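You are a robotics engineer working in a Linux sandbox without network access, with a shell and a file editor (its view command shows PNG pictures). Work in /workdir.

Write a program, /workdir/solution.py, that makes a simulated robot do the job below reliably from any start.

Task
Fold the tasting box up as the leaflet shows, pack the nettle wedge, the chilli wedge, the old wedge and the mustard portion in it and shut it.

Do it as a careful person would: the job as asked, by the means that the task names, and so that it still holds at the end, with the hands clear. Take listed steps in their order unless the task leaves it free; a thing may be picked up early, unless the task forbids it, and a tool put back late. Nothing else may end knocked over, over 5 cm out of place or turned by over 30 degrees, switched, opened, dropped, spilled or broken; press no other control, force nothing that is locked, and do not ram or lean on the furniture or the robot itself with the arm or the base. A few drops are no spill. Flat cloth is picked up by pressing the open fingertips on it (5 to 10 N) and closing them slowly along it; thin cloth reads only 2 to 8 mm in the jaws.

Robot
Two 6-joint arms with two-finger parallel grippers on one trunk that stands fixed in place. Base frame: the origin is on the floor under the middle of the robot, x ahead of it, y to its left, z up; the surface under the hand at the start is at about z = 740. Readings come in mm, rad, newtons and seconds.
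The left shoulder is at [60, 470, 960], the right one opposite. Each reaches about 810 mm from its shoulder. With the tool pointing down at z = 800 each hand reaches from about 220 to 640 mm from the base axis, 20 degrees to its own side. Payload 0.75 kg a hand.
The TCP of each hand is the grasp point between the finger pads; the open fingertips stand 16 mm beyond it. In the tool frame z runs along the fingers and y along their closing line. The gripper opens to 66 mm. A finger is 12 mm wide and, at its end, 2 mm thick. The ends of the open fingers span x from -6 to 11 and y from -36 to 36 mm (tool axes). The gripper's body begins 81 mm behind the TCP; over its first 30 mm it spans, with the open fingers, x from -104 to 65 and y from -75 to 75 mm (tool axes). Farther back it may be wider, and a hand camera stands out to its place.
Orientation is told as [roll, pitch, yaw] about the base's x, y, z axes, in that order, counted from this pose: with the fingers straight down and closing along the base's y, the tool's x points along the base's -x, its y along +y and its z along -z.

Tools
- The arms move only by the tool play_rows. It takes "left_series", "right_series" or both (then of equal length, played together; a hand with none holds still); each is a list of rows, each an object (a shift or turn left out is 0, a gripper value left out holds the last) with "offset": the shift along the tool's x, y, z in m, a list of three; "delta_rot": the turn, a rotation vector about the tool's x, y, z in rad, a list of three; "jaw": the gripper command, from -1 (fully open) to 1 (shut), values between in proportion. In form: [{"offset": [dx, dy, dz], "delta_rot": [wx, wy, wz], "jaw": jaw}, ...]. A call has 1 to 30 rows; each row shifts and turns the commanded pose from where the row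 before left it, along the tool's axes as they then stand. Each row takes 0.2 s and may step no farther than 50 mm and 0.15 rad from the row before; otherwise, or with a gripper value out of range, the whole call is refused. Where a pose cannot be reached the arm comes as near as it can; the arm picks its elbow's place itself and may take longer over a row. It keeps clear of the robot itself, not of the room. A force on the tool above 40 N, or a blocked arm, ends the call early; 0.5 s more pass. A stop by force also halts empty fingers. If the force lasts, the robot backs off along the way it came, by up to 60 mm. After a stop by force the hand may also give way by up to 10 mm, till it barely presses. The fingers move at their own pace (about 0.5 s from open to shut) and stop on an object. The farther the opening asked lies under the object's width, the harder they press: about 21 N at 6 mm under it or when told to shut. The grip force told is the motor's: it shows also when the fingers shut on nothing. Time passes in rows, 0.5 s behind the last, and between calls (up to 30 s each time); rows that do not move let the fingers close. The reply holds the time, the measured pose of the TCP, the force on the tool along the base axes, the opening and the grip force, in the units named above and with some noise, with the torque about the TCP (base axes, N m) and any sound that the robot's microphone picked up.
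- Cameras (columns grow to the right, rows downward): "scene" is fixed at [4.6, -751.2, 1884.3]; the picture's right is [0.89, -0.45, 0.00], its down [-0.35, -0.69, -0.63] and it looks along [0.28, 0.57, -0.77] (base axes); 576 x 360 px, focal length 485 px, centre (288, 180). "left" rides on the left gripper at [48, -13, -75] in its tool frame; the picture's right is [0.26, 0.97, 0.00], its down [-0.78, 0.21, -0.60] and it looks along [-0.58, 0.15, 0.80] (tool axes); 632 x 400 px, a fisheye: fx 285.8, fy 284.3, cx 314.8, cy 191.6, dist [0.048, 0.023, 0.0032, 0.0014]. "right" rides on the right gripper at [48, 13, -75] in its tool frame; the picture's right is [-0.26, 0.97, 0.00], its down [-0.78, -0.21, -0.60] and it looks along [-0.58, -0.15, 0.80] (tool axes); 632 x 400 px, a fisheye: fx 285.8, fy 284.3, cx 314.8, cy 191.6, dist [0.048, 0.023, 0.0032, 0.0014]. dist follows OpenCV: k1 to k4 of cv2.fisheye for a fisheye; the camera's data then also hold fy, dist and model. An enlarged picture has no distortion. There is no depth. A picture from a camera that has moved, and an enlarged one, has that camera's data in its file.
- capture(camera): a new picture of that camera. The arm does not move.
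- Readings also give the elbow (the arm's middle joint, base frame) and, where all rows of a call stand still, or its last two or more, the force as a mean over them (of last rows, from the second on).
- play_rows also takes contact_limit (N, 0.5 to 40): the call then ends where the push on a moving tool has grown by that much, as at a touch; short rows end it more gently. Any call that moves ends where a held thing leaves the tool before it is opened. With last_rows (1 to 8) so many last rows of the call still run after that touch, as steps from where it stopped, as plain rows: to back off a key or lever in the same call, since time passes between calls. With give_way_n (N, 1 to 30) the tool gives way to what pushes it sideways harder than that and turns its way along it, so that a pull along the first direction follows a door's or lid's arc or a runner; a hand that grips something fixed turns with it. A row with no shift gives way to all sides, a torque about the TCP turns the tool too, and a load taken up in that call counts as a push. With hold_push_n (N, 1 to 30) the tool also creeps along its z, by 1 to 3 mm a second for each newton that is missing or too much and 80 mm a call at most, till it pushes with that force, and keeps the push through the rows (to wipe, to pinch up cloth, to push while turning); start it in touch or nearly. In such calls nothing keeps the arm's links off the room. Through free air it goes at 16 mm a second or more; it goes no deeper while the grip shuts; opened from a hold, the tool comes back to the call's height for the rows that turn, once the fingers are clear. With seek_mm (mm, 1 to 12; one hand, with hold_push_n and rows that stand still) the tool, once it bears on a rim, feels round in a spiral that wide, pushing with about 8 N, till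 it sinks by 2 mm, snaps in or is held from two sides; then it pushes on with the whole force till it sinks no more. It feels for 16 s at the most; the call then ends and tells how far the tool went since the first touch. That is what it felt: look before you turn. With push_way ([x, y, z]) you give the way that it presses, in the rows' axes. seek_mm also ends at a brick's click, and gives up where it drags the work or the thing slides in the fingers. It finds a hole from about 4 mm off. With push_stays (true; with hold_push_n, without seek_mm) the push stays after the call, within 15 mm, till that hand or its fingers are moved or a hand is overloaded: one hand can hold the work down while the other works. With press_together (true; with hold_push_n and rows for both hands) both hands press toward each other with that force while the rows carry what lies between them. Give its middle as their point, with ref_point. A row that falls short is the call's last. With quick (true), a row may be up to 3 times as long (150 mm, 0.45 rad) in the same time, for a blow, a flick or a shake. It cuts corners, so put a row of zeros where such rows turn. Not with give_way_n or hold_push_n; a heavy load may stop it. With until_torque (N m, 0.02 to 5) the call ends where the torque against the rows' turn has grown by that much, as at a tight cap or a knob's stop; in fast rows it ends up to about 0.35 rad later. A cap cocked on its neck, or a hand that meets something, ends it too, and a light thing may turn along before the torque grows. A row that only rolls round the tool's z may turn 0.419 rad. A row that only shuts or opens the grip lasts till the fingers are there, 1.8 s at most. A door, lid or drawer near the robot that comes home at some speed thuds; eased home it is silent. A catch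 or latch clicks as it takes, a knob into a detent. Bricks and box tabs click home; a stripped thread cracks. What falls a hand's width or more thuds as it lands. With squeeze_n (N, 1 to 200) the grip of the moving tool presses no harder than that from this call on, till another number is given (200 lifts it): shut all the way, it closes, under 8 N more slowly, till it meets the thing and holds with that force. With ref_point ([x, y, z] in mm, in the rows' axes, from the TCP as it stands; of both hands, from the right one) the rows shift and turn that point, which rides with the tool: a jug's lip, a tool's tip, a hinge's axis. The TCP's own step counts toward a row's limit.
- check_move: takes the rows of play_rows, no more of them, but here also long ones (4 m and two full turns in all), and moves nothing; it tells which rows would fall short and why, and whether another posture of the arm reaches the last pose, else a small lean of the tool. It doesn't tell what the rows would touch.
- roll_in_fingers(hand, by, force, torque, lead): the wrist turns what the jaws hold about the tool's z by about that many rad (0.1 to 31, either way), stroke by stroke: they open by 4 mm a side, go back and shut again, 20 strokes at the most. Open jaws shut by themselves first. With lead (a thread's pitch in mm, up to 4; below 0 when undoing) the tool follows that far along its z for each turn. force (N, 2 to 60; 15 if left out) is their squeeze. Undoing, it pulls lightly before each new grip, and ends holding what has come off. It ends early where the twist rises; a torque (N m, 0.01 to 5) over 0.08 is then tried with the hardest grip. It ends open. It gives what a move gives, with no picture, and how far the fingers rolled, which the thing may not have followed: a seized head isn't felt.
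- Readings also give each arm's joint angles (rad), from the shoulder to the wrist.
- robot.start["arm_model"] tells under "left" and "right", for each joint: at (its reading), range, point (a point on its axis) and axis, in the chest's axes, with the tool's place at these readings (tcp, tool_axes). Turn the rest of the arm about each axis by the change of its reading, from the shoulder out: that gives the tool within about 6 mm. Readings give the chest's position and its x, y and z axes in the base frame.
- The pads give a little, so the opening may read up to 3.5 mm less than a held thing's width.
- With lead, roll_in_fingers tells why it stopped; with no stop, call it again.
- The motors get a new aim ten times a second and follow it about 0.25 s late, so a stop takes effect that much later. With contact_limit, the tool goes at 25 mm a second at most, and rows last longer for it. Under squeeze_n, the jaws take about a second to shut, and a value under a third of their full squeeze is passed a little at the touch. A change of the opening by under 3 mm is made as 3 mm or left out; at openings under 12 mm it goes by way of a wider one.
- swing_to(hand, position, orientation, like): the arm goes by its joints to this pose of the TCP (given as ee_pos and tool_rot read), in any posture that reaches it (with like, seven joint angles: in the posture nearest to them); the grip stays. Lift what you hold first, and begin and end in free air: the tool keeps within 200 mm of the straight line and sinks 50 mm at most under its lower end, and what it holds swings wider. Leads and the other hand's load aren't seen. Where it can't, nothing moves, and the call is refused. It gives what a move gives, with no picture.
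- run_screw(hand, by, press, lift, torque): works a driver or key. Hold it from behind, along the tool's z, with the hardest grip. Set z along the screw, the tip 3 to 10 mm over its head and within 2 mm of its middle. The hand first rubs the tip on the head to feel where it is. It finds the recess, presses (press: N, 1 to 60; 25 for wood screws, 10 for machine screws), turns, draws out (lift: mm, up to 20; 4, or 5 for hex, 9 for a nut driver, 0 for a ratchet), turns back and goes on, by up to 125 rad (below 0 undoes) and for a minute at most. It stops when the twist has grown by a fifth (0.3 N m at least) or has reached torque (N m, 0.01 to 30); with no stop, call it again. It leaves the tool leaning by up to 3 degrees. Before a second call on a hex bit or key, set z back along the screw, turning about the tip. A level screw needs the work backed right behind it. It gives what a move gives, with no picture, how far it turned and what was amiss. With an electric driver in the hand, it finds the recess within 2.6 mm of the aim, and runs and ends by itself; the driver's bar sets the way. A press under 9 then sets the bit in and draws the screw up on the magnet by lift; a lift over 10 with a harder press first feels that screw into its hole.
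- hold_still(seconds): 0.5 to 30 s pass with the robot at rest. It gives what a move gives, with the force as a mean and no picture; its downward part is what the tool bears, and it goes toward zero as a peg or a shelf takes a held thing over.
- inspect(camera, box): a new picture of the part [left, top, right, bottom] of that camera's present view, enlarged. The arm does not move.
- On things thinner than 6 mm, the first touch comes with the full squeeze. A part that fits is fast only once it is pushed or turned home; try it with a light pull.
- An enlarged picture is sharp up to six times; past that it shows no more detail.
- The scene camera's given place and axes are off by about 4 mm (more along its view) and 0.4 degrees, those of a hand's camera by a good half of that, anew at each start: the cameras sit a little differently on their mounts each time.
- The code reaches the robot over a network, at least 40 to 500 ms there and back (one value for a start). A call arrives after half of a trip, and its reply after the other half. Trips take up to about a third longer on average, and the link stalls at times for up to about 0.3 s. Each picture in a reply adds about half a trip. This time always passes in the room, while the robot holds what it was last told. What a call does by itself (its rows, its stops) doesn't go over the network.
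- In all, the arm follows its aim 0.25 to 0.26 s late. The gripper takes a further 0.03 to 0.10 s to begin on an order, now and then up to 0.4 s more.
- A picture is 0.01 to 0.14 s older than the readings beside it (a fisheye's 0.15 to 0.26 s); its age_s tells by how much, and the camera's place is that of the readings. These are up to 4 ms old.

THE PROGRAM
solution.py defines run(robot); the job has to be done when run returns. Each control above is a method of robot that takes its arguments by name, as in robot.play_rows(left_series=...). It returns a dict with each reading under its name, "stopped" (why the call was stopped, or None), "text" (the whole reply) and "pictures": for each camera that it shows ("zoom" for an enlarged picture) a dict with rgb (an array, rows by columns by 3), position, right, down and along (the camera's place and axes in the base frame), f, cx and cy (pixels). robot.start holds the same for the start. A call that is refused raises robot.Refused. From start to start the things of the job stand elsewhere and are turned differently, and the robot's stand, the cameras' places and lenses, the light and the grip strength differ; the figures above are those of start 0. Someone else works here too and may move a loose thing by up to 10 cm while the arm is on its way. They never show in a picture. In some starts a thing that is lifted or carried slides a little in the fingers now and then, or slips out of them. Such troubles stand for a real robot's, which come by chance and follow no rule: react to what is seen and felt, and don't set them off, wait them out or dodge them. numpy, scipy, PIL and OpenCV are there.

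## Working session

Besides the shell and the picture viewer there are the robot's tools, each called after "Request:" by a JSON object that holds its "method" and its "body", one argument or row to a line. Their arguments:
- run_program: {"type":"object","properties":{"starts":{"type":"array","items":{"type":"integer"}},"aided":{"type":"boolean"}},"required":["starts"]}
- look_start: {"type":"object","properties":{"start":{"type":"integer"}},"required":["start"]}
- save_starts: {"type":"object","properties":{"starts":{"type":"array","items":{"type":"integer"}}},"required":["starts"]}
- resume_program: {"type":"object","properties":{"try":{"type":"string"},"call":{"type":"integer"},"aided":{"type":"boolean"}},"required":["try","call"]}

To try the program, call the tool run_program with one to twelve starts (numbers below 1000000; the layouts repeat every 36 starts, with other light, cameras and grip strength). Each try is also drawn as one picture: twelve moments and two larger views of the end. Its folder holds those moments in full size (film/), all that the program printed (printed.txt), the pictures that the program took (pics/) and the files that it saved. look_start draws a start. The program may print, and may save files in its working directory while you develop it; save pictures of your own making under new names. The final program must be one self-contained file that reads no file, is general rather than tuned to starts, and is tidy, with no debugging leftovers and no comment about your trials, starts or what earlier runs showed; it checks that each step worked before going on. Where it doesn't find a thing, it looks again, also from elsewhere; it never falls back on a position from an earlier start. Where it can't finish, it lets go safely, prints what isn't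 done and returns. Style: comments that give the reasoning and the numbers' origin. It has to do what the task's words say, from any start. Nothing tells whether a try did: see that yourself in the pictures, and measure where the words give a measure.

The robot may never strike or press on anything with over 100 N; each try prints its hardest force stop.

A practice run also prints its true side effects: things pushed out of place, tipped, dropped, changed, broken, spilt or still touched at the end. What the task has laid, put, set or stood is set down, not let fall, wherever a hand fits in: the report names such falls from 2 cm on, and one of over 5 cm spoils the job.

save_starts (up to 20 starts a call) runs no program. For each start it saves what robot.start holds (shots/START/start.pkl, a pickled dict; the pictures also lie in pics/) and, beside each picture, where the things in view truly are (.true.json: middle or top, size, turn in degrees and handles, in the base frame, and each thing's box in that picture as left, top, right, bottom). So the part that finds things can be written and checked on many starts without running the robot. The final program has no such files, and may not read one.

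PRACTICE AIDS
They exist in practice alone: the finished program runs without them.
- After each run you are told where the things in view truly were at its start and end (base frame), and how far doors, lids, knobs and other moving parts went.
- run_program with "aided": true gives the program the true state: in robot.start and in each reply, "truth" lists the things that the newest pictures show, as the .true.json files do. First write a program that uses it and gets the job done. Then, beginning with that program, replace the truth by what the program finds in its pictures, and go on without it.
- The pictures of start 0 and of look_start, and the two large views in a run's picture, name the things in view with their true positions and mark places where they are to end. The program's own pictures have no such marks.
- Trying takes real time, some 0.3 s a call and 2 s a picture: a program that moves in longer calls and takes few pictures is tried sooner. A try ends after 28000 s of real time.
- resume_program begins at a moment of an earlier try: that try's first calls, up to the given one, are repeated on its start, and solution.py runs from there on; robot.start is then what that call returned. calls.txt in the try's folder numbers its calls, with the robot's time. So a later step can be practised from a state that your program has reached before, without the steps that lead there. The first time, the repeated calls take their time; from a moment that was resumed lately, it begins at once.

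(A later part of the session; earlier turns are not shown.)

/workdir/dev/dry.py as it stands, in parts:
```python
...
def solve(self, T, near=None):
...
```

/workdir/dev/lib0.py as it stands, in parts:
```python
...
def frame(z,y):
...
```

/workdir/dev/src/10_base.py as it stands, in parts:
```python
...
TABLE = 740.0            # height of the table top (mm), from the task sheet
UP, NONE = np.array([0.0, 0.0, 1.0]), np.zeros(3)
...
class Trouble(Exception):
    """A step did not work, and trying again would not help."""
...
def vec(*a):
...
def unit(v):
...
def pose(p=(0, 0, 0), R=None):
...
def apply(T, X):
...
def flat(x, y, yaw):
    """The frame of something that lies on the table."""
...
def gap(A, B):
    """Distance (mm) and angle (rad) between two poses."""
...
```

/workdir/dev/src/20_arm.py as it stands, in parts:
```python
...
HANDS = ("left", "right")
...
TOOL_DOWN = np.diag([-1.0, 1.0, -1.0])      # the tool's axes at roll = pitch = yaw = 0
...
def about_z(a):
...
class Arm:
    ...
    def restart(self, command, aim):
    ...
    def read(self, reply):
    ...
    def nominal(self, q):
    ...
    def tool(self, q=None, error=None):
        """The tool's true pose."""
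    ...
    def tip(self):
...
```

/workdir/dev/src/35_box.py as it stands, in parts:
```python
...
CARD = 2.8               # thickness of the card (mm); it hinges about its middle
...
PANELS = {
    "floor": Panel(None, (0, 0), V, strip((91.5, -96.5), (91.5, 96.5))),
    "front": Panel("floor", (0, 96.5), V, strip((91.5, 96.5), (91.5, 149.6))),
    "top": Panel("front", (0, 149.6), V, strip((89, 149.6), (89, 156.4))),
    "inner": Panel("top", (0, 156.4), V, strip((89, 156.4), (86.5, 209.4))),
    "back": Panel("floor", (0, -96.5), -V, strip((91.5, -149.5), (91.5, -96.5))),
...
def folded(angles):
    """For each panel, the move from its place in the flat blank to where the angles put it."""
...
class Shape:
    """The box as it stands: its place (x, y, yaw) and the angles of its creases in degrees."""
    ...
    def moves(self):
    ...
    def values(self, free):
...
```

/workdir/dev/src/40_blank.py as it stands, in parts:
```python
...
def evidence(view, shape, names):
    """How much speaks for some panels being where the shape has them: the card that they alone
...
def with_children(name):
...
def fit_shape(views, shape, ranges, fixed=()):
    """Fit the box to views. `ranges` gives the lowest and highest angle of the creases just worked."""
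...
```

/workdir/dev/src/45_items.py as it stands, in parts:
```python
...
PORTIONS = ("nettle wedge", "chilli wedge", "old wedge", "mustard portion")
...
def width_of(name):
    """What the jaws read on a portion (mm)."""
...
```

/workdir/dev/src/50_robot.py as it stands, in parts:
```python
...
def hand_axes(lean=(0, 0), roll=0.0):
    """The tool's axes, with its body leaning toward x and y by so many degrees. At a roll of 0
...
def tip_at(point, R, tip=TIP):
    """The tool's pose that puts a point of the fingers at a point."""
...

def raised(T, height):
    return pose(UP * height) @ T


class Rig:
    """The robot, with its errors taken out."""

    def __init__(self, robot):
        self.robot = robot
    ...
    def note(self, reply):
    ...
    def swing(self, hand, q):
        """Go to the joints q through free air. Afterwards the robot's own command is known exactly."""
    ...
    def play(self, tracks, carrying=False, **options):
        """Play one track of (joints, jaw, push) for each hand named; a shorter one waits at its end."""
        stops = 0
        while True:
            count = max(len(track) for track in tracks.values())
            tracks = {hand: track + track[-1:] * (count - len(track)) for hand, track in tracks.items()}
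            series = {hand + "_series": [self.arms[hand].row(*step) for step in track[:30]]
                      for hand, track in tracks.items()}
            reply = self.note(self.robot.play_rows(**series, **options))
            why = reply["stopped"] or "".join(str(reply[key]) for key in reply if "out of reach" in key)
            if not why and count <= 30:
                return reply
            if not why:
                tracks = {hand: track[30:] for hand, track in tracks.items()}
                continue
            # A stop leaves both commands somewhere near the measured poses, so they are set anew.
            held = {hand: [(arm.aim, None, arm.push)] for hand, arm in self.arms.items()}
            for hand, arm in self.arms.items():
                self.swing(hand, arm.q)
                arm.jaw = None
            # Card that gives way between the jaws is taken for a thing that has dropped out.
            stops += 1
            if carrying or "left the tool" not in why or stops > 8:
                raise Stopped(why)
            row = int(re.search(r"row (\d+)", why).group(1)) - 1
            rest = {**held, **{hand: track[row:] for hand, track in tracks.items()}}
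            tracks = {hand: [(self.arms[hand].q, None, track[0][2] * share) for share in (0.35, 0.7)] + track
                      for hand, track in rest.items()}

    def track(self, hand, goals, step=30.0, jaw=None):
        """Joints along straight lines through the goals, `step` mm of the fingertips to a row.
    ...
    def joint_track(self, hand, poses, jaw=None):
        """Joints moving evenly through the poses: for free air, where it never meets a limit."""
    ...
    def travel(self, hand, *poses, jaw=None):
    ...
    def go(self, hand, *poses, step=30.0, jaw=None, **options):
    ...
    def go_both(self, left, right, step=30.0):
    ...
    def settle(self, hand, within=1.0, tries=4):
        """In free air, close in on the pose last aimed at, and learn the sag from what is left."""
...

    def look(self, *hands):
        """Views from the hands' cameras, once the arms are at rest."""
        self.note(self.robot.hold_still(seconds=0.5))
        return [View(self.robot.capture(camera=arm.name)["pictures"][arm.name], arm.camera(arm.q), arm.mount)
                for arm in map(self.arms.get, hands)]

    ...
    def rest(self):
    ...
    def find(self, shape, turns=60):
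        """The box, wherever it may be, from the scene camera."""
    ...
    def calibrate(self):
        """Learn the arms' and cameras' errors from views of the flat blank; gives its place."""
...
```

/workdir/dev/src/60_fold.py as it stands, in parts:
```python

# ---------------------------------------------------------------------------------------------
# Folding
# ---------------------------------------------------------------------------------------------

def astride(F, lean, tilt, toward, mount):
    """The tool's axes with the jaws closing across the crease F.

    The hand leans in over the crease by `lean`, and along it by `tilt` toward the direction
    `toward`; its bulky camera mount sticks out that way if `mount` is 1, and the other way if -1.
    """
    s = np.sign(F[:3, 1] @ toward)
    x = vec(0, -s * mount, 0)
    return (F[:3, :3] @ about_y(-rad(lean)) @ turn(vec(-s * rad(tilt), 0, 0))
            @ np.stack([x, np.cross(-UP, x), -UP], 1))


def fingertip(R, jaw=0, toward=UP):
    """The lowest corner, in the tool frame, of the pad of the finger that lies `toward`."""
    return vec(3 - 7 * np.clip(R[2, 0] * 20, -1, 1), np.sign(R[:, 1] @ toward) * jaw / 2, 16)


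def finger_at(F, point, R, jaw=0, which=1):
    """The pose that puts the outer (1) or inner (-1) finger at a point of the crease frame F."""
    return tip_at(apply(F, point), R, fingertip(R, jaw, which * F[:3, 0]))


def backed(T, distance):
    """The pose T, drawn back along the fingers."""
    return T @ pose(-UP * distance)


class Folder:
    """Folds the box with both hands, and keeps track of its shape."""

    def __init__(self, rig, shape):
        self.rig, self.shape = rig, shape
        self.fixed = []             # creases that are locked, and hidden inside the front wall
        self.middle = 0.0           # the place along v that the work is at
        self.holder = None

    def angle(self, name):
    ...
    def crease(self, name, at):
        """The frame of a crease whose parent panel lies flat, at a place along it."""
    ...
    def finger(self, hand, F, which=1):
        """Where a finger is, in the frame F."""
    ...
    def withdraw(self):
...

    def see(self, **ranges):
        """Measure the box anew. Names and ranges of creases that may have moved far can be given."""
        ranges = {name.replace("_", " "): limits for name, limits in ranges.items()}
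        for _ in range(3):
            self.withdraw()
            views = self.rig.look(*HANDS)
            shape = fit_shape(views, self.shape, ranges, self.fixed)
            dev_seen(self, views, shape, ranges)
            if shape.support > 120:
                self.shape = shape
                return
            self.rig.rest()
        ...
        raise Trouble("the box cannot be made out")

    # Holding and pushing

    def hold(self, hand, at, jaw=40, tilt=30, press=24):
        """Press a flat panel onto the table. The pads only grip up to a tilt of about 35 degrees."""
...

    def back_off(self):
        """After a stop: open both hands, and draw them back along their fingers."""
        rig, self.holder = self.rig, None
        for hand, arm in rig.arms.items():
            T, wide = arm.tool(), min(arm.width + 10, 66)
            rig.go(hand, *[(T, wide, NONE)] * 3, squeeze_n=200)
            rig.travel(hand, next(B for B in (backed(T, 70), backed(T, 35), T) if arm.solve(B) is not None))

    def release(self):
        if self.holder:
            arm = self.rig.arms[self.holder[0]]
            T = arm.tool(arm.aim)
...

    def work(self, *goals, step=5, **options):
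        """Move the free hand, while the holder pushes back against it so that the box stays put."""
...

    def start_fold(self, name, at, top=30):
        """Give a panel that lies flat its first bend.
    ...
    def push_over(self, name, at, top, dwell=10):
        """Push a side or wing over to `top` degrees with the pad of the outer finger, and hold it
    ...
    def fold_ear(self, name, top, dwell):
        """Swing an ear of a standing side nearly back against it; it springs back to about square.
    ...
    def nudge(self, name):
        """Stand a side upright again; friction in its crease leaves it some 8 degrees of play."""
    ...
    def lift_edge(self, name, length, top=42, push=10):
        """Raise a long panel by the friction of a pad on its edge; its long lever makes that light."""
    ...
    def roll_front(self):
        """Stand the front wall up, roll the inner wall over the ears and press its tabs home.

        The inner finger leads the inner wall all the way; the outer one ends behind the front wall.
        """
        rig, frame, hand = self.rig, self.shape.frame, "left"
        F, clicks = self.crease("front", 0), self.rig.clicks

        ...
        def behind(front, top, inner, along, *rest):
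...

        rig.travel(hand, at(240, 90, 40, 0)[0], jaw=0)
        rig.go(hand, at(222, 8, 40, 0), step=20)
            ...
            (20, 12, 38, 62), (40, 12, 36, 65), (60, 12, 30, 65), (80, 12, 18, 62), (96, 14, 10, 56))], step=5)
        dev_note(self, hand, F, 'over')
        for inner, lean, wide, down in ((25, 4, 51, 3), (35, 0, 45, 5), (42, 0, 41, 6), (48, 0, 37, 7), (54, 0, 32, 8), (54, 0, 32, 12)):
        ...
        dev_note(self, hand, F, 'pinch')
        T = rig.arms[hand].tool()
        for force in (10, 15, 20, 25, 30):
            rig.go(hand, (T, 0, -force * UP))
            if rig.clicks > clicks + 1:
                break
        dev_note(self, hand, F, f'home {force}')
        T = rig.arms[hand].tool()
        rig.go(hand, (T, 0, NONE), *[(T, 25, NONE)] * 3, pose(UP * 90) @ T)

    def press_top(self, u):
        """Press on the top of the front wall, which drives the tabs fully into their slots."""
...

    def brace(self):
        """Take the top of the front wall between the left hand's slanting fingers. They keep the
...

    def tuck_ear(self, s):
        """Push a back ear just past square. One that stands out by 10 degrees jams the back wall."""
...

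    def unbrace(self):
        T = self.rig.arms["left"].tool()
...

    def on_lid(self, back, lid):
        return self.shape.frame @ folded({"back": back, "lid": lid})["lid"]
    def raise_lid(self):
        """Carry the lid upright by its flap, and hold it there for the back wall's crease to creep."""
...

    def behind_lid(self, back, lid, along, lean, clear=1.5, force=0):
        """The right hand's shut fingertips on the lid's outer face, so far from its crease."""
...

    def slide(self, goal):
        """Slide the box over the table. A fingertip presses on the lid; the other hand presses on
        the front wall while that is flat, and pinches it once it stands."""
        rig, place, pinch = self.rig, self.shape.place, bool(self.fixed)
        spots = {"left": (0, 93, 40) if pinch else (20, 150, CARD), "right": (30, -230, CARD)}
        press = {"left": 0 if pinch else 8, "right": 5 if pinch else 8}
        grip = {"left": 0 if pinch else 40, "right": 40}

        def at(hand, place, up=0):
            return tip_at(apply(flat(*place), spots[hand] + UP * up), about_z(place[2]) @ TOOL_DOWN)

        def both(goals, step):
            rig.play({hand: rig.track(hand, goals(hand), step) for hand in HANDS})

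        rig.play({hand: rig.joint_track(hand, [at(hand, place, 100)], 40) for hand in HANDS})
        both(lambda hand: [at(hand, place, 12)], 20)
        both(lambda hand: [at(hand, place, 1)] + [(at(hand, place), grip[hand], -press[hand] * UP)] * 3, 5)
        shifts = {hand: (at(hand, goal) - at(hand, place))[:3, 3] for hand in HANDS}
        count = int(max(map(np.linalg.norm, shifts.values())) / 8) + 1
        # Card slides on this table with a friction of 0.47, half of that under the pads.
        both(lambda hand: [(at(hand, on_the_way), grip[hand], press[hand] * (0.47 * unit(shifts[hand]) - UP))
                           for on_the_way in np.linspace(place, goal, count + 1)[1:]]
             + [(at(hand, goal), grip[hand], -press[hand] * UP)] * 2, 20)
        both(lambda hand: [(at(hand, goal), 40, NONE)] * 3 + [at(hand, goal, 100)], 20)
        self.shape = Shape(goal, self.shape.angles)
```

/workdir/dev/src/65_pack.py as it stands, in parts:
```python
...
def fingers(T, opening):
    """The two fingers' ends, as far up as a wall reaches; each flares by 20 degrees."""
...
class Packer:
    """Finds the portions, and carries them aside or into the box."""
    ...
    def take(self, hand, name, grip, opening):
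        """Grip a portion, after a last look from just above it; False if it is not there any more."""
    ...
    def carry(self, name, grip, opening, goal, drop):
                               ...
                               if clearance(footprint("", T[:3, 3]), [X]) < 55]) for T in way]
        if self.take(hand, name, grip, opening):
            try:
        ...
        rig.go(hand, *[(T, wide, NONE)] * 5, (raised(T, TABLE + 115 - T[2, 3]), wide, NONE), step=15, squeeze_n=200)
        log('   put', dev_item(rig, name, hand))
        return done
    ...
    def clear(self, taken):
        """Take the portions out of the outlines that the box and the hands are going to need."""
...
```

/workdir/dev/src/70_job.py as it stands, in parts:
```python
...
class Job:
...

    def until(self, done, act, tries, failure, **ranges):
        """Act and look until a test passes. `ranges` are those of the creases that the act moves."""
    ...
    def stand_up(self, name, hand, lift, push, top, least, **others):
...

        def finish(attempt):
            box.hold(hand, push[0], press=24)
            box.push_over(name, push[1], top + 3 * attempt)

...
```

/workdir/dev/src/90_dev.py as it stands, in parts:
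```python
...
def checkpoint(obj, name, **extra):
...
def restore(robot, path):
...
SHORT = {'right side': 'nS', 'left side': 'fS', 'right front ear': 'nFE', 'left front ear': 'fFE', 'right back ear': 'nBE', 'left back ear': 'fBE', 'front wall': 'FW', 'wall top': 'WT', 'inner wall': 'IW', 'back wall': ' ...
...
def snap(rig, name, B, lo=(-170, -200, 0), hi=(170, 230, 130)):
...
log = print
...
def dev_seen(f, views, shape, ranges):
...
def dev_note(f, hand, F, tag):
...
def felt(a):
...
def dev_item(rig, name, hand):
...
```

```bash
cd /workdir; cp -r dev/src dev/old/src_080; python3 - <<'E'
p='dev/src/60_fold.py'; s=open(p).read()

# --- see, back_off, release
old=s[s.index("    def see(self, **ranges):"):s.index("    # Holding and pushing")]
new='''    def see(self, guesses=({},), **ranges):
        """Measure the box anew. `ranges` are those of the creases that may have moved far; where
        several of one chain may have, their search starts from the best of some `guesses`."""
        moved = list({child: None for name in ranges for child in with_children(name)})
        for _ in range(3):
            self.withdraw()
            views = self.rig.look(*HANDS)
            shapes = [Shape(self.shape.place, {**self.shape.angles, **guess}) for guess in guesses]
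            if len(shapes) > 1:
                shapes.sort(key=lambda shape: -sum(evidence(view, shape, moved) for view in views))
            shape = fit_shape(views, shapes[0], ranges, self.fixed)
            dev_seen(self, views, shape, ranges)
            if shape.support > 120:
                self.shape = shape
                return
            self.rig.rest()
            self.shape = self.rig.find(self.shape, 30)
        raise Trouble("the box cannot be made out")

'''
s=s.replace(old,new)
old=s[s.index("    def back_off(self):"):s.index("    def work(self")]
new='''    def pinch_front(self):
        """Hold the tray by its locked front wall."""
        T = self.shape.frame @ tip_at((0, 93, 36), TOOL_DOWN)
        self.rig.travel("left", raised(T, 90), jaw=40)
        self.rig.go("left", T, step=20)
        self.rig.go("left", *[(T, 0, NONE)] * 4, (T, 0, -6 * UP))
        self.holder = ("left", 6)

    def release(self):
        if self.holder:
            arm = self.rig.arms[self.holder[0]]
            T, self.holder = arm.tool(arm.aim), None
            self.rig.go(arm.name, *[(T, max(arm.jaw or 0, 40), NONE)] * 3, raised(T, 100))

'''
s=s.replace(old,new)

# --- roll_front with a second way in
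old=s[s.index("        rig.travel(hand, at(240, 90, 40, 0)[0], jaw=0)"):s.index("        dev_note(self, hand, F, 'over')")]
new='''        if self.angle("front") < 25:
            rig.travel(hand, at(240, 90, 40, 0)[0], jaw=0)
            rig.go(hand, at(222, 8, 40, 0), step=20)
            rig.go(hand, at(200, 5, 40, 0), *[behind(front, 8, 7, along, 38, wide) for front, along, wide in (
                (10, 45, 0), (25, 43, 12), (40, 43, 30), (55, 43, 45), (72, 43, 60), (90, 43, 62))], step=6)
            dev_note(self, hand, F, 'up')
            way = [behind(91, 20, 12, 45, 38, 62), behind(91, 40, 12, 45, 36, 65), behind(91, 60, 12, 45, 30, 65)]
        else:
            # Card that has sprung back is curled already, so it is the outer finger that stands it up.
            rig.travel(hand, at(175, 140, 38, 65)[0], jaw=65)
            rig.go(hand, at(175, 76, 38, 65), step=20)
            way = [at(51, 76, 38, 65)]
        # The wall top folds first, to its limit of 98 degrees, and only then the inner wall.
        rig.go(hand, *way, behind(91, 80, 12, 45, 18, 62), behind(91, 96, 14, 45, 10, 56), step=5)
'''
s=s.replace(old,new)

old=s[s.index("    def brace(self):"):s.index("    def tuck_ear(self")]
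s=s.replace(old,"")
old=s[s.index("    def unbrace(self):"):s.index("    def on_lid(self")]
s=s.replace(old,"")
old=s[s.index("    def behind_lid(self"):s.index("    def slide(self")]
new='''    def behind_lid(self, back, lid, along, clear=1.5, force=0):
        """The right hand's shut fingertips on the lid's outer face, so far from its crease."""
        move = self.on_lid(back, lid)
        R = self.shape.frame[:3, :3] @ hand_axes((0, -np.interp(back + lid, (105, 160), (58, 28))))
        return tip_at(apply(move, (0, -149.5 - along, -clear)), R), 0, force * move[:3, 2]

    def push_lid(self):
        """Push the lid over until its wings are inside, against the left hand as a stop.

        The back wall has to stand before the lid tips, or the wings would land behind the ears.
        """
        rig, at, back, lid = self.rig, self.behind_lid, self.angle("back"), self.angle("lid")
        stop = self.shape.frame @ tip_at((0, 99, 46), hand_axes((0, 50)))
        rig.travel("left", backed(stop, 80), jaw=0)
        rig.go("left", backed(stop, 12), stop, step=12)
        if lid < 25:
            way = [(back + 5, 3, 150), (max(50, back + 8), 6, 140), (65, 10, 115), (78, 13, 100), (90, 17, 100),
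                   (90, 25, 104), (90, 35, 112), (90, 45, 120)]
            first = at(back, 0, 150, 25)[0]
        else:
            # A lid that has been down before tips too readily, so it is pushed next to its crease.
            way = [(angle, lid, 15) for angle in np.linspace(back, 90, 4)] + [(90, 55, 60)]
            first = at(back, lid, 15, 25)[0]
        rig.travel("right", pose((0, -80, 120)) @ first, pose((0, -80, 0)) @ first, jaw=0)
        rig.go("right", first, step=20)
        rig.go("right", *[at(*step, force=1) for step in way], at(90, 55, 125, force=2), step=10)
        dev_lid(self, 'lid 55')
        rig.go("left", backed(stop, 80), step=20)

    def tuck_flap(self):
        """Bend the flap in with the left hand while the right one brings the lid down.

        The flap's edge only clears the front wall from 97 degrees on; at 110 it has 10 mm to spare.
        """
        rig, start = self.rig, self.angle("flap")

        def on_flap(lid, flap, along=34, clear=1.5, force=0):
            move = self.shape.frame @ folded({"back": 90, "lid": lid, "flap": flap})["flap"]
            R = self.shape.frame[:3, :3] @ hand_axes((0, 50))
            return tip_at(apply(move, (0, -332.7 - along, -clear)), R), 0, force * move[:3, 2]

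        above = on_flap(55, start, clear=25)[0]
        rig.go("left", pose(self.shape.frame[:3, 1] * 65) @ above, above, step=20)
        rig.settle("left")
        rig.go("left", *[on_flap(55, flap) for flap in np.linspace(start, max(start, 68), 4)], step=8)
        for lid, *flap in ((61, 80, 34), (67, 93, 34), (71, 104, 34), (74, 110, 34), (78, 110, 28), (83, 106, 16)):
            rig.go_both([on_flap(lid, *flap, force=min(3, (lid - 55) / 6))],
                        [self.behind_lid(90, lid, 125, force=2)], step=5)
            dev_lid(self, f'{lid}/{flap[0]}')
        T = rig.arms["left"].tool()
        rig.go("left", backed(T, 15), backed(T, 80), step=10)

    def press_lid(self):
        """Press the lid down until it is level with the walls, and no farther: nothing stops it
        there. It is the flap, springing against the front wall, that then keeps it shut."""
        rig, arm = self.rig, self.rig.arms["right"]
        for lid, force in ((85, 2), (87, 3), (88, 3), (89, 3), (90, 3), (90, 4), (90, 6), (90, 8), (90, 11)):
            rig.go("right", self.behind_lid(90, lid, 125, force=force), step=5)
            dev_lid(self, f'press {lid} {force}')
            if arm.tip()[2] < TABLE + 59.5:
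                break
        # The creases creep for about ten seconds, and pull less afterwards.
        T = arm.tool()
        rig.go("right", (T, 0, -2 * UP))
        rig.note(rig.robot.hold_still(seconds=10))
        dev_lid(self, 'held')
        rig.go("right", T, raised(T, 10), raised(T, 80), step=10)

'''
s=s.replace(old,new)

old=s[s.index("    def slide(self"):]
new='''    def slide(self, goal):
        """Slide the box over the table. The right hand presses on the lid while that is flat; the
        left one presses on the front wall while that is flat, and pinches it once it is locked."""
        rig, place, pinch = self.rig, self.shape.place, bool(self.fixed)
        hands = ["left"] * (pinch or self.angle("front") < 25) + ["right"] * (self.angle("back") < 10)
        spots = {"left": (0, 93, 40) if pinch else (20, 150, CARD), "right": (30, -230, CARD)}
        press = {"left": 0 if pinch else 8, "right": 5 if pinch else 8}
        grip = {"left": 0 if pinch else 40, "right": 40}

        def at(hand, place, up=0):
            return tip_at(apply(flat(*place), spots[hand] + UP * up), about_z(place[2]) @ TOOL_DOWN)

        def both(goals, step):
            rig.play({hand: rig.track(hand, goals(hand), step) for hand in hands})

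        rig.play({hand: rig.joint_track(hand, [at(hand, place, 100)], 40) for hand in hands})
        both(lambda hand: [at(hand, place, 12)], 20)
        both(lambda hand: [at(hand, place, 1)] + [(at(hand, place), grip[hand], -press[hand] * UP)] * 3, 5)
        shifts = {hand: (at(hand, goal) - at(hand, place))[:3, 3] for hand in hands}
        count = int(max(map(np.linalg.norm, shifts.values())) / 8) + 1
        # Card slides on this table with a friction of 0.47, half of that under the pads.
        both(lambda hand: [(at(hand, on_the_way), grip[hand], press[hand] * (0.47 * unit(shifts[hand]) - UP))
                           for on_the_way in np.linspace(place, goal, count + 1)[1:]]
             + [(at(hand, goal), grip[hand], -press[hand] * UP)] * 2, 20)
        both(lambda hand: [(at(hand, goal), 40, NONE)] * 3 + [at(hand, goal, 100)], 20)
        self.shape = Shape(goal, self.shape.angles)
'''
s=s.replace(old,new)
open(p,'w').write(s)

p='dev/src/50_robot.py'; s=open(p).read()
s=s.replace('''def raised(T, height):
    return pose(UP * height) @ T
''','''def raised(T, height):
    return pose(UP * height) @ T


def backed(T, distance):
    """The pose T, drawn back along the fingers."""
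    return T @ pose(-UP * distance)
''')
s=s.replace('''            for hand, arm in self.arms.items():
                self.swing(hand, arm.q)
                arm.jaw = None
''','''            for hand, arm in self.arms.items():
                arm.jaw = None
                try:
                    self.swing(hand, arm.q)
                except self.robot.Refused:
                    arm.restart(arm.nominal(arm.q), arm.q)
''')
s=s.replace('''    def look(self, *hands):''','''    def back_off(self):
        """Open both hands a little, and draw them back along their fingers."""
        for hand, arm in self.arms.items():
            T, wide = arm.tool(), min(arm.width + 20, 66)
            self.play({hand: [(arm.q, wide, NONE)] * 4}, squeeze_n=200)
            for way_out in (backed(T, 70), backed(T, 35), raised(T, 50)):
                if arm.solve(way_out) is not None:
                    self.travel(hand, way_out)
                    break

    def look(self, *hands):''')
open(p,'w').write(s)
p='dev/src/60_fold.py'; s=open(p).read()
s=s.replace('''def backed(T, distance):
    """The pose T, drawn back along the fingers."""
    return T @ pose(-UP * distance)


''','')
open(p,'w').write(s)

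p='dev/src/65_pack.py'; s=open(p).read()
old=s[s.index("        if self.take(hand, name, grip, opening):"):s.index("        log('   put'")]
new='''        way = list(map(raised, way, heights))
        held = self.take(hand, name, grip, opening)
        if held:
            try:
                rig.go(hand, *way, step=25, carrying=True)
                log(f'   carried {arm.width}', dev_item(rig, name, hand))
                rig.go(hand, raised(drop, 30), step=15, carrying=True)
                rig.settle(hand)
                rig.go(hand, raised(drop, 6), *[raised(drop, -1)] * 2, step=6, carrying=True)
                done = arm.width > width_of(name) - 14
            except Stopped as why:
                log('   lost', why, arm.width)
                # A portion that is still in the jaws is taken back, not let fall.
                if arm.width > width_of(name) - 14:
                    here = np.argmin([gap(T, arm.tool())[0] for T in way])
                    rig.go(hand, *way[here::-1], raised(grip, 6), grip, grip, step=15)
            self.places[name] = goal if done else arm.tip() * (1, 1, 0)
        T, wide = arm.tool(arm.aim), width_of(name) + 12 if done else opening
        rig.go(hand, *[(T, wide, NONE)] * 5, (raised(T, TABLE + 115 - T[2, 3]), wide, NONE), step=15, squeeze_n=200)
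'''
s=s.replace(old,new).replace('''        held = self.take(hand, name, grip, opening)
        if held:''','''        if self.take(hand, name, grip, opening):''')
open(p,'w').write(s)

open('dev/src/70_job.py','w').write('''

# ---------------------------------------------------------------------------------------------
# The job
# ---------------------------------------------------------------------------------------------

# The places of the box at which both hands reach all that a part of the work needs.
TRAY_PLACE, PACK_PLACE, LID_PLACE, SHUT_PLACE = vec(400, 60, 0), vec(380, 25, 0), vec(400, 150, 0), vec(385, 0, 0)
LOCKED = {"top": 88, "inner": 92, "near front ear": 90, "far front ear": 90}


class Job:
    """The steps of the job. A crease springs back to 0.66 * (angle - 15) degrees, so each free
    panel is bent to about 155 degrees to stay square, and every step ends with a look at it."""

    def __init__(self, rig):
        self.rig = rig
        self.box = self.packer = self.place = None

    def until(self, done, act, tries, failure, guesses=({},), **ranges):
        """Act and look until a test passes. `ranges` are those of the creases that the act moves."""
        for attempt in range(tries):
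            if done():
                return
            if act != self.slide:
                self.keep_within(16)
            try:
                act(attempt)
                self.box.release()
            except Trouble as why:
                log('   STOPPED', why)
                self.box.holder = None
                self.rig.back_off()
            self.box.see(guesses, **ranges)
        if not done():
            raise Trouble(failure)

    def slide(self, _):
        self.box.slide(self.place)

    def keep_within(self, margin):
        """Slide the box back if it, or a point 200 mm out on it, is so far from its place."""
        self.until(lambda: np.abs((self.box.shape.place - self.place) * (1, 1, 200)).max() < margin,
                   self.slide, 6, "the box would not slide into place")

    def bring(self, place, middle, margin):
        self.place, self.box.middle = place, middle
        self.keep_within(margin)

    def for_arm(self, hand, place):
        """A place, shifted by the error of the foot of the arm whose reach it tests."""
        return place + np.r_[self.rig.arms[hand].error[6:8], 0]

    def prepare(self):
        self.box = Folder(self.rig, self.rig.calibrate())
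        self.packer = Packer(self.box)
        goal = self.for_arm("left", TRAY_PLACE)
        places = [*np.linspace(self.box.shape.place, goal, 5)[1:], PACK_PLACE]
        taken = [np.vstack([apply(flat(*place), panel.corners) for place in places]) for panel in PANELS.values()]
        # The left hand lies low beyond the blank's end when it lifts the front wall.
        self.packer.clear(taken + [apply(flat(*goal), [(u, v, 0) for u in (-30, 30) for v in (200, 262)])])
        self.box.shape = self.rig.find(self.box.shape)
        self.bring(goal, 0, 5)

    def stand_up(self, name, hand, lift, push, top, least, **others):
        """Fold a side, wing or flap. `lift` and `push` are where to hold, and where along the crease to work."""
        box = self.box

        def start(_):
            box.hold(hand, lift[0], jaw=56, press=26)
            box.start_fold(name, lift[1])

        def finish(attempt):
            box.hold(hand, push[0], press=24)
            box.push_over(name, push[1], top + 3 * attempt)

        self.until(lambda: box.angle(name) > 8, start, 10, f"the {name} would not lift", **{name: (-3, 45)})
        self.until(lambda: box.angle(name) > least, finish, 3, f"the {name} would not stay up", **{name: (5, 110)}, **others)

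    def sides(self):
        for where in ("far", "near"):
            self.stand_up(where + " side", "right", ((0, -15), 70), ((0, 22), 43), 152, 82,
                          **{f"{where} {end} ear": (-60, 20) for end in ("front", "back")})

    def ears(self):
        box, sides = self.box, {"far side": (70, 100), "near side": (70, 100)}
        # The back ears are bent farther and for longer: nothing pushes them square afterwards.
        for end, hand, spot, jaw, top, dwell in (("back", "left", (0, 50), 60, 163, 6), ("front", "right", (0, -35), 50, 160, 1)):
            ears = [f"{where} {end} ear" for where in ("far", "near")]

            def fold(_):
                box.hold(hand, spot, jaw=jaw, tilt=22, press=22)
                for ear in ears:
                    if box.angle(ear) < 70:
                        box.fold_ear(ear, top, dwell)
                for side in sides if end == "front" else ():
                    box.nudge(side)

            self.until(lambda: min(map(box.angle, ears)) > 70, fold, 3, f"the {end} ears would not stay in",
                       **sides, **dict.fromkeys(ears, (-40, 120)))

    def front(self):
        box, rig = self.box, self.rig

        def lift(_):
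            box.hold("right", (0, -35), jaw=50, tilt=22)
            box.lift_edge("front", 109.5)

        def roll(_):
            clicks = rig.clicks
            box.hold("right", (0, -35), jaw=50, tilt=22)
            if box.roll_front():
                box.press_top(0)
            if rig.clicks > clicks:
                box.shape.angles.update(LOCKED, front=89.5)
                box.fixed = list(LOCKED)

        for _ in range(4):
            self.until(lambda: box.angle("front") > 6, lift, 10, "the front wall would not lift", front=(-3, 45))
            checkpoint(self, 'edge')
            self.attempt(roll)
            if box.fixed:
                box.see(front=(40, 95))
            else:
                box.see([{"front": 6, "top": 0, "inner": 0}, {"front": 50, "top": 40, "inner": 10}, {"front": 50, "top": 55, "inner": 50}],
                        front=(-3, 70), top=(0, 70), inner=(0, 70))
            if box.fixed and box.angle("front") > 80:
                return
            box.fixed = []
        raise Trouble("the inner wall's tabs would not click home")

    def pack(self):
        self.bring(PACK_PLACE, 0, 10)
        for name in PORTIONS:
            self.packer.pack(name)

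    def wings(self):
        self.bring(self.for_arm("right", LID_PLACE), -225, 8)
        for where in ("far", "near"):
            self.stand_up(where + " wing", "left", ((0, -195), -280), ((0, -232), -255), 157, 85)
        # The flap is left short of square, so that it will spring against the front wall.
        self.stand_up("flap", "left", ((0, -195), 0), ((0, -240), 0), 125, 55)

    def shut(self):
        box = self.box

        def turned():
            return box.angle("back") + box.angle("lid")

        def lift(_):
            box.pinch_front()
            box.tuck_ear(1)
            box.tuck_ear(-1)
            box.raise_lid()

        def close(_):
            if turned() < 160:
                box.push_lid()
                box.tuck_flap()
            else:
                self.rig.travel("right", box.behind_lid(90, 75, 125, 40)[0], jaw=0)
            box.press_lid()

        self.bring(SHUT_PLACE, -50, 10)
        checkpoint(self, 'back')
        self.until(lambda: turned() > 14, lift, 3, "the lid would not lift", back=(0, 60), lid=(-6, 40))
        checkpoint(self, 'raised')
        self.until(lambda: turned() > 174, close, 4, "the lid would not stay shut",
                   [{"back": 88, "lid": 92, "flap": 88}, {"back": 50, "lid": 55, "flap": 40}, {"back": 25, "lid": 0}],
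                   back=(15, 90), lid=(-6, 96), flap=(0, 100))
''')
p='dev/src/70_job.py'; s=open(p).read()
old=s[s.index("    def until(self"):s.index("    def slide(self, _)")]
new='''    def attempt(self, act, *arguments):
        """Do something to the box, and take the hands off it whether that works or not."""
        try:
            act(*arguments)
            self.box.release()
        except Trouble as why:
            log('   STOPPED', why)
            self.box.holder = None
            self.rig.back_off()

    def until(self, done, act, tries, failure, guesses=({},), **ranges):
        """Act and look until a test passes. `ranges` are those of the creases that the act moves."""
        for count in range(tries):
            if done():
                return
            if act != self.slide:
                self.keep_within(16)
            self.attempt(act, count)
            self.box.see(guesses, **ranges)
        if not done():
            raise Trouble(failure)

'''
s=s.replace(old,new).replace("def roll(_):","def roll():")
s=s.replace('''        def finish(attempt):
            box.hold(hand, push[0], press=24)
            box.push_over(name, push[1], top + 3 * attempt)''','''        def finish(count):
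            box.hold(hand, push[0], press=24)
            box.push_over(name, push[1], top + 3 * count)''')
open(p,'w').write(s)

p='dev/src/60_fold.py'; s=open(p).read()
s=s.replace('''        T = rig.arms[hand].tool()
        for force in (10, 15, 20, 25, 30):
            rig.go(hand, (T, 0, -force * UP))
            if rig.clicks > clicks + 1:
                break
        dev_note(self, hand, F, f'home {force}')
        T = rig.arms[hand].tool()
        rig.go(hand, (T, 0, NONE), *[(T, 25, NONE)] * 3, pose(UP * 90) @ T)
''','''        T, together = rig.arms[hand].tool(), rig.arms[hand].width < 12
        for force in (10, 15, 20, 25, 30):
            if rig.clicks > clicks + 1 or not together:
                break
            rig.go(hand, (T, 0, -force * UP))
        dev_note(self, hand, F, f'home {force}')
        T, wide = rig.arms[hand].tool(), 25 if together else 66
        rig.go(hand, (T, 0, NONE), *[(T, wide, NONE)] * 3, raised(T, 90))
        return together
''')
s=s.replace('''        The inner finger leads the inner wall all the way; the outer one ends behind the front wall.
''','''        The inner finger leads the inner wall all the way; the outer one ends behind the front wall.
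        True if the two walls have come together.
''')
open(p,'w').write(s)
E
cat >> dev/src/90_dev.py <<'E'
def dev_lid(box, tag):
    rig = box.rig; F = box.shape.frame; b = rig.robot.truth.get('tasting box', {'centre': [], 'tilt': ''})
    print(' ', tag, 'L', box.finger('left', F)[1:], felt(rig.arms['left'])[1:], 'R', box.finger('right', F)[1:], felt(rig.arms['right'])[1:], 'box', b['centre'][:2], b['tilt'],
          ' '.join(f"{SHORT[k]}={t['now']:.0f}" + ('' if t['n'] == rig.robot.n else '?') for k, t in rig.robot.truth.items() if k in ('lid', 'back wall', 'lid flap')))
E
cat > dev/exp/e44.py <<'E'
def run(robot):
    job, ex = restore(robot, '/workdir/runs/078_start21/ck_back.pkl'); rig = job.rig; box = job.box; rig.mute = False
    box.only = ('BW', 'LID', 'FL')
    job.shut()
    for k in range(2):
        rig.note(rig.robot.hold_still(seconds=30)); dev_lid(box, 'end')
    snap(rig, 'end', box.shape.frame, (-120, -150, 0), (120, 150, 200))
E
cat > /tmp/d.py <<'E'
dev_lid = lambda *a: None
def run(robot):
    job, ex = restore(robot, '/workdir/runs/078_start21/ck_back.pkl'); rig = job.rig; box = job.box; rig.mute = False
    for place in ((385,0,0),(370,-15,0.07),(400,15,-0.07),(370,15,0),(400,-15,0)):
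      box.shape = Shape(place, box.shape.angles); rig.devB = box.shape.frame
      for st in ((0,0,70),(25,0,65),(50,55,15),(50,55,60)):
        print(place, st); box.shape.angles.update(back=st[0], lid=st[1], flap=st[2]); box.withdraw()
        if st[0] == 0: box.pinch_front(); box.tuck_ear(1); box.tuck_ear(-1); box.raise_lid(); box.release()
        else: box.push_lid(); box.tuck_flap(); box.press_lid()
E
python3 dev/dry.py /tmp/d.py 2>&1 | cut -c1-150 | uniq | head -70
```

```text
(385, 0, 0) (0, 0, 70)
   no solution right [384. -92. 996.] [ 61.  52.  28. -36. 122.  43.]
   no solution right [384. -83. 996.] None
   no solution right [384. -75. 996.] None
   no solution right [384. -66. 995.] None
   no solution right [384. -57. 994.] None
   no solution right [384. -49. 992.] None
(385, 0, 0) (25, 0, 65)
(385, 0, 0) (50, 55, 15)
(385, 0, 0) (50, 55, 60)
(370, -15, 0.07) (0, 0, 70)
   no solution right [373. -81. 995.] [ 64.  55.  24. -41. 124.  38.]
   no solution right [373. -72. 994.] None
   no solution right [372. -64. 992.] None
(370, -15, 0.07) (25, 0, 65)
(370, -15, 0.07) (50, 55, 15)
(370, -15, 0.07) (50, 55, 60)
(400, 15, -0.07) (0, 0, 70)
   no solution right [391. -94. 996.] [ 59.  54.  23. -34. 124.  45.]
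   no solution right [392. -86. 996.] None
   no solution right [392. -77. 996.] None
   no solution right [393. -68. 996.] None
   no solution right [393. -59. 996.] None
   no solution right [394. -51. 995.] None
   no solution right [395. -42. 994.] None
   no solution right [395. -33. 992.] None
(400, 15, -0.07) (25, 0, 65)
(400, 15, -0.07) (50, 55, 15)
(400, 15, -0.07) (50, 55, 60)
(370, 15, 0) (0, 0, 70)
   no solution right [369. -77. 996.] [ 63.  57.  18. -38. 127.  41.]
   no solution right [369. -68. 996.] None
   no solution right [369. -60. 996.] None
   no solution right [369. -51. 995.] None
   no solution right [369. -42. 994.] None
   no solution right [369. -34. 992.] None
(370, 15, 0) (25, 0, 65)
(370, 15, 0) (50, 55, 15)
(370, 15, 0) (50, 55, 60)
(400, -15, 0) (0, 0, 70)
   no solution right [399. -98. 996.] [ 60.  55.  23. -39. 124.  39.]
   no solution right [399. -90. 996.] None
   no solution right [399. -81. 995.] None
   no solution right [399. -72. 994.] None
   no solution right [399. -64. 992.] None
(400, -15, 0) (25, 0, 65)
(400, -15, 0) (50, 55, 15)
(400, -15, 0) (50, 55, 60)
left [ -51.    7.   67. -101.   36.  -59.] [-18.  45. 125.  -2.  79.  46.]
right [-16.   1.  40. -36.  15. -65.] [ 62.  48. 141. 101. 118.  56.]
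```

```bash
cd /workdir; ls; ls dev dev/src; wc -l dev/src/*; cat dev/build.sh; cat dev/exp/e44.py; cat dev/exp/e41.py
```

```text
__pycache__
dev
pics
runs
shots
solution.py
start0
dev:
alltruth.pkl
build.sh
cal1.py
cal2.py
cal3.py
cal4.pkl
cal4.py
col1.py
col2.py
dry.py
exp
fit1.py
geom.py
gripviews.pkl
it0.py
it1.py
k1.py
kin0.py
lag1.py
lag2.py
lag3.py
leaf.py
lib0.py
list_starts.py
load.py
m0.png
m1.png
m2.png
old
p.sh
plot.py
rect0.py
servo1.py
servo2.py
snaps.py
src
t1.py
t2.py
top.py
v.png
v2.png
vis0.py
which

dev/src:
10_base.py
20_arm.py
30_vision.py
35_box.py
40_blank.py
45_items.py
50_robot.py
60_fold.py
65_pack.py
70_job.py
90_dev.py
    84 dev/src/10_base.py
   149 dev/src/20_arm.py
    75 dev/src/30_vision.py
    91 dev/src/35_box.py
   231 dev/src/40_blank.py
   126 dev/src/45_items.py
   253 dev/src/50_robot.py
   476 dev/src/60_fold.py
   254 dev/src/65_pack.py
   174 dev/src/70_job.py
   150 dev/src/90_dev.py
  2063 total
#!/bin/bash
cd /workdir; cat dev/src/*.py $1 > solution.py; echo 'run = quiet(run)' >> solution.py; python3 -m py_compile solution.py
def run(robot):
    job, ex = restore(robot, '/workdir/runs/078_start21/ck_back.pkl'); rig = job.rig; box = job.box; rig.mute = False
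    box.only = ('BW', 'LID', 'FL')
    job.shut()
    for k in range(2):
        rig.note(rig.robot.hold_still(seconds=30)); dev_lid(box, 'end')
    snap(rig, 'end', box.shape.frame, (-120, -150, 0), (120, 150, 200))
def run(robot):
    rig = Rig(Tap(robot)); rig.mute = True; job = Job(rig)
    for step in (job.prepare, job.sides, job.ears, job.front, job.pack, job.wings, job.shut):
        step(); checkpoint(job, step.__name__)
    job.box.withdraw()
    for k in range(3):
        rig.note(rig.robot.hold_still(seconds=10)); shot(rig, 'left', 'end'); print(rig.time, tr(rig)[24:])
```

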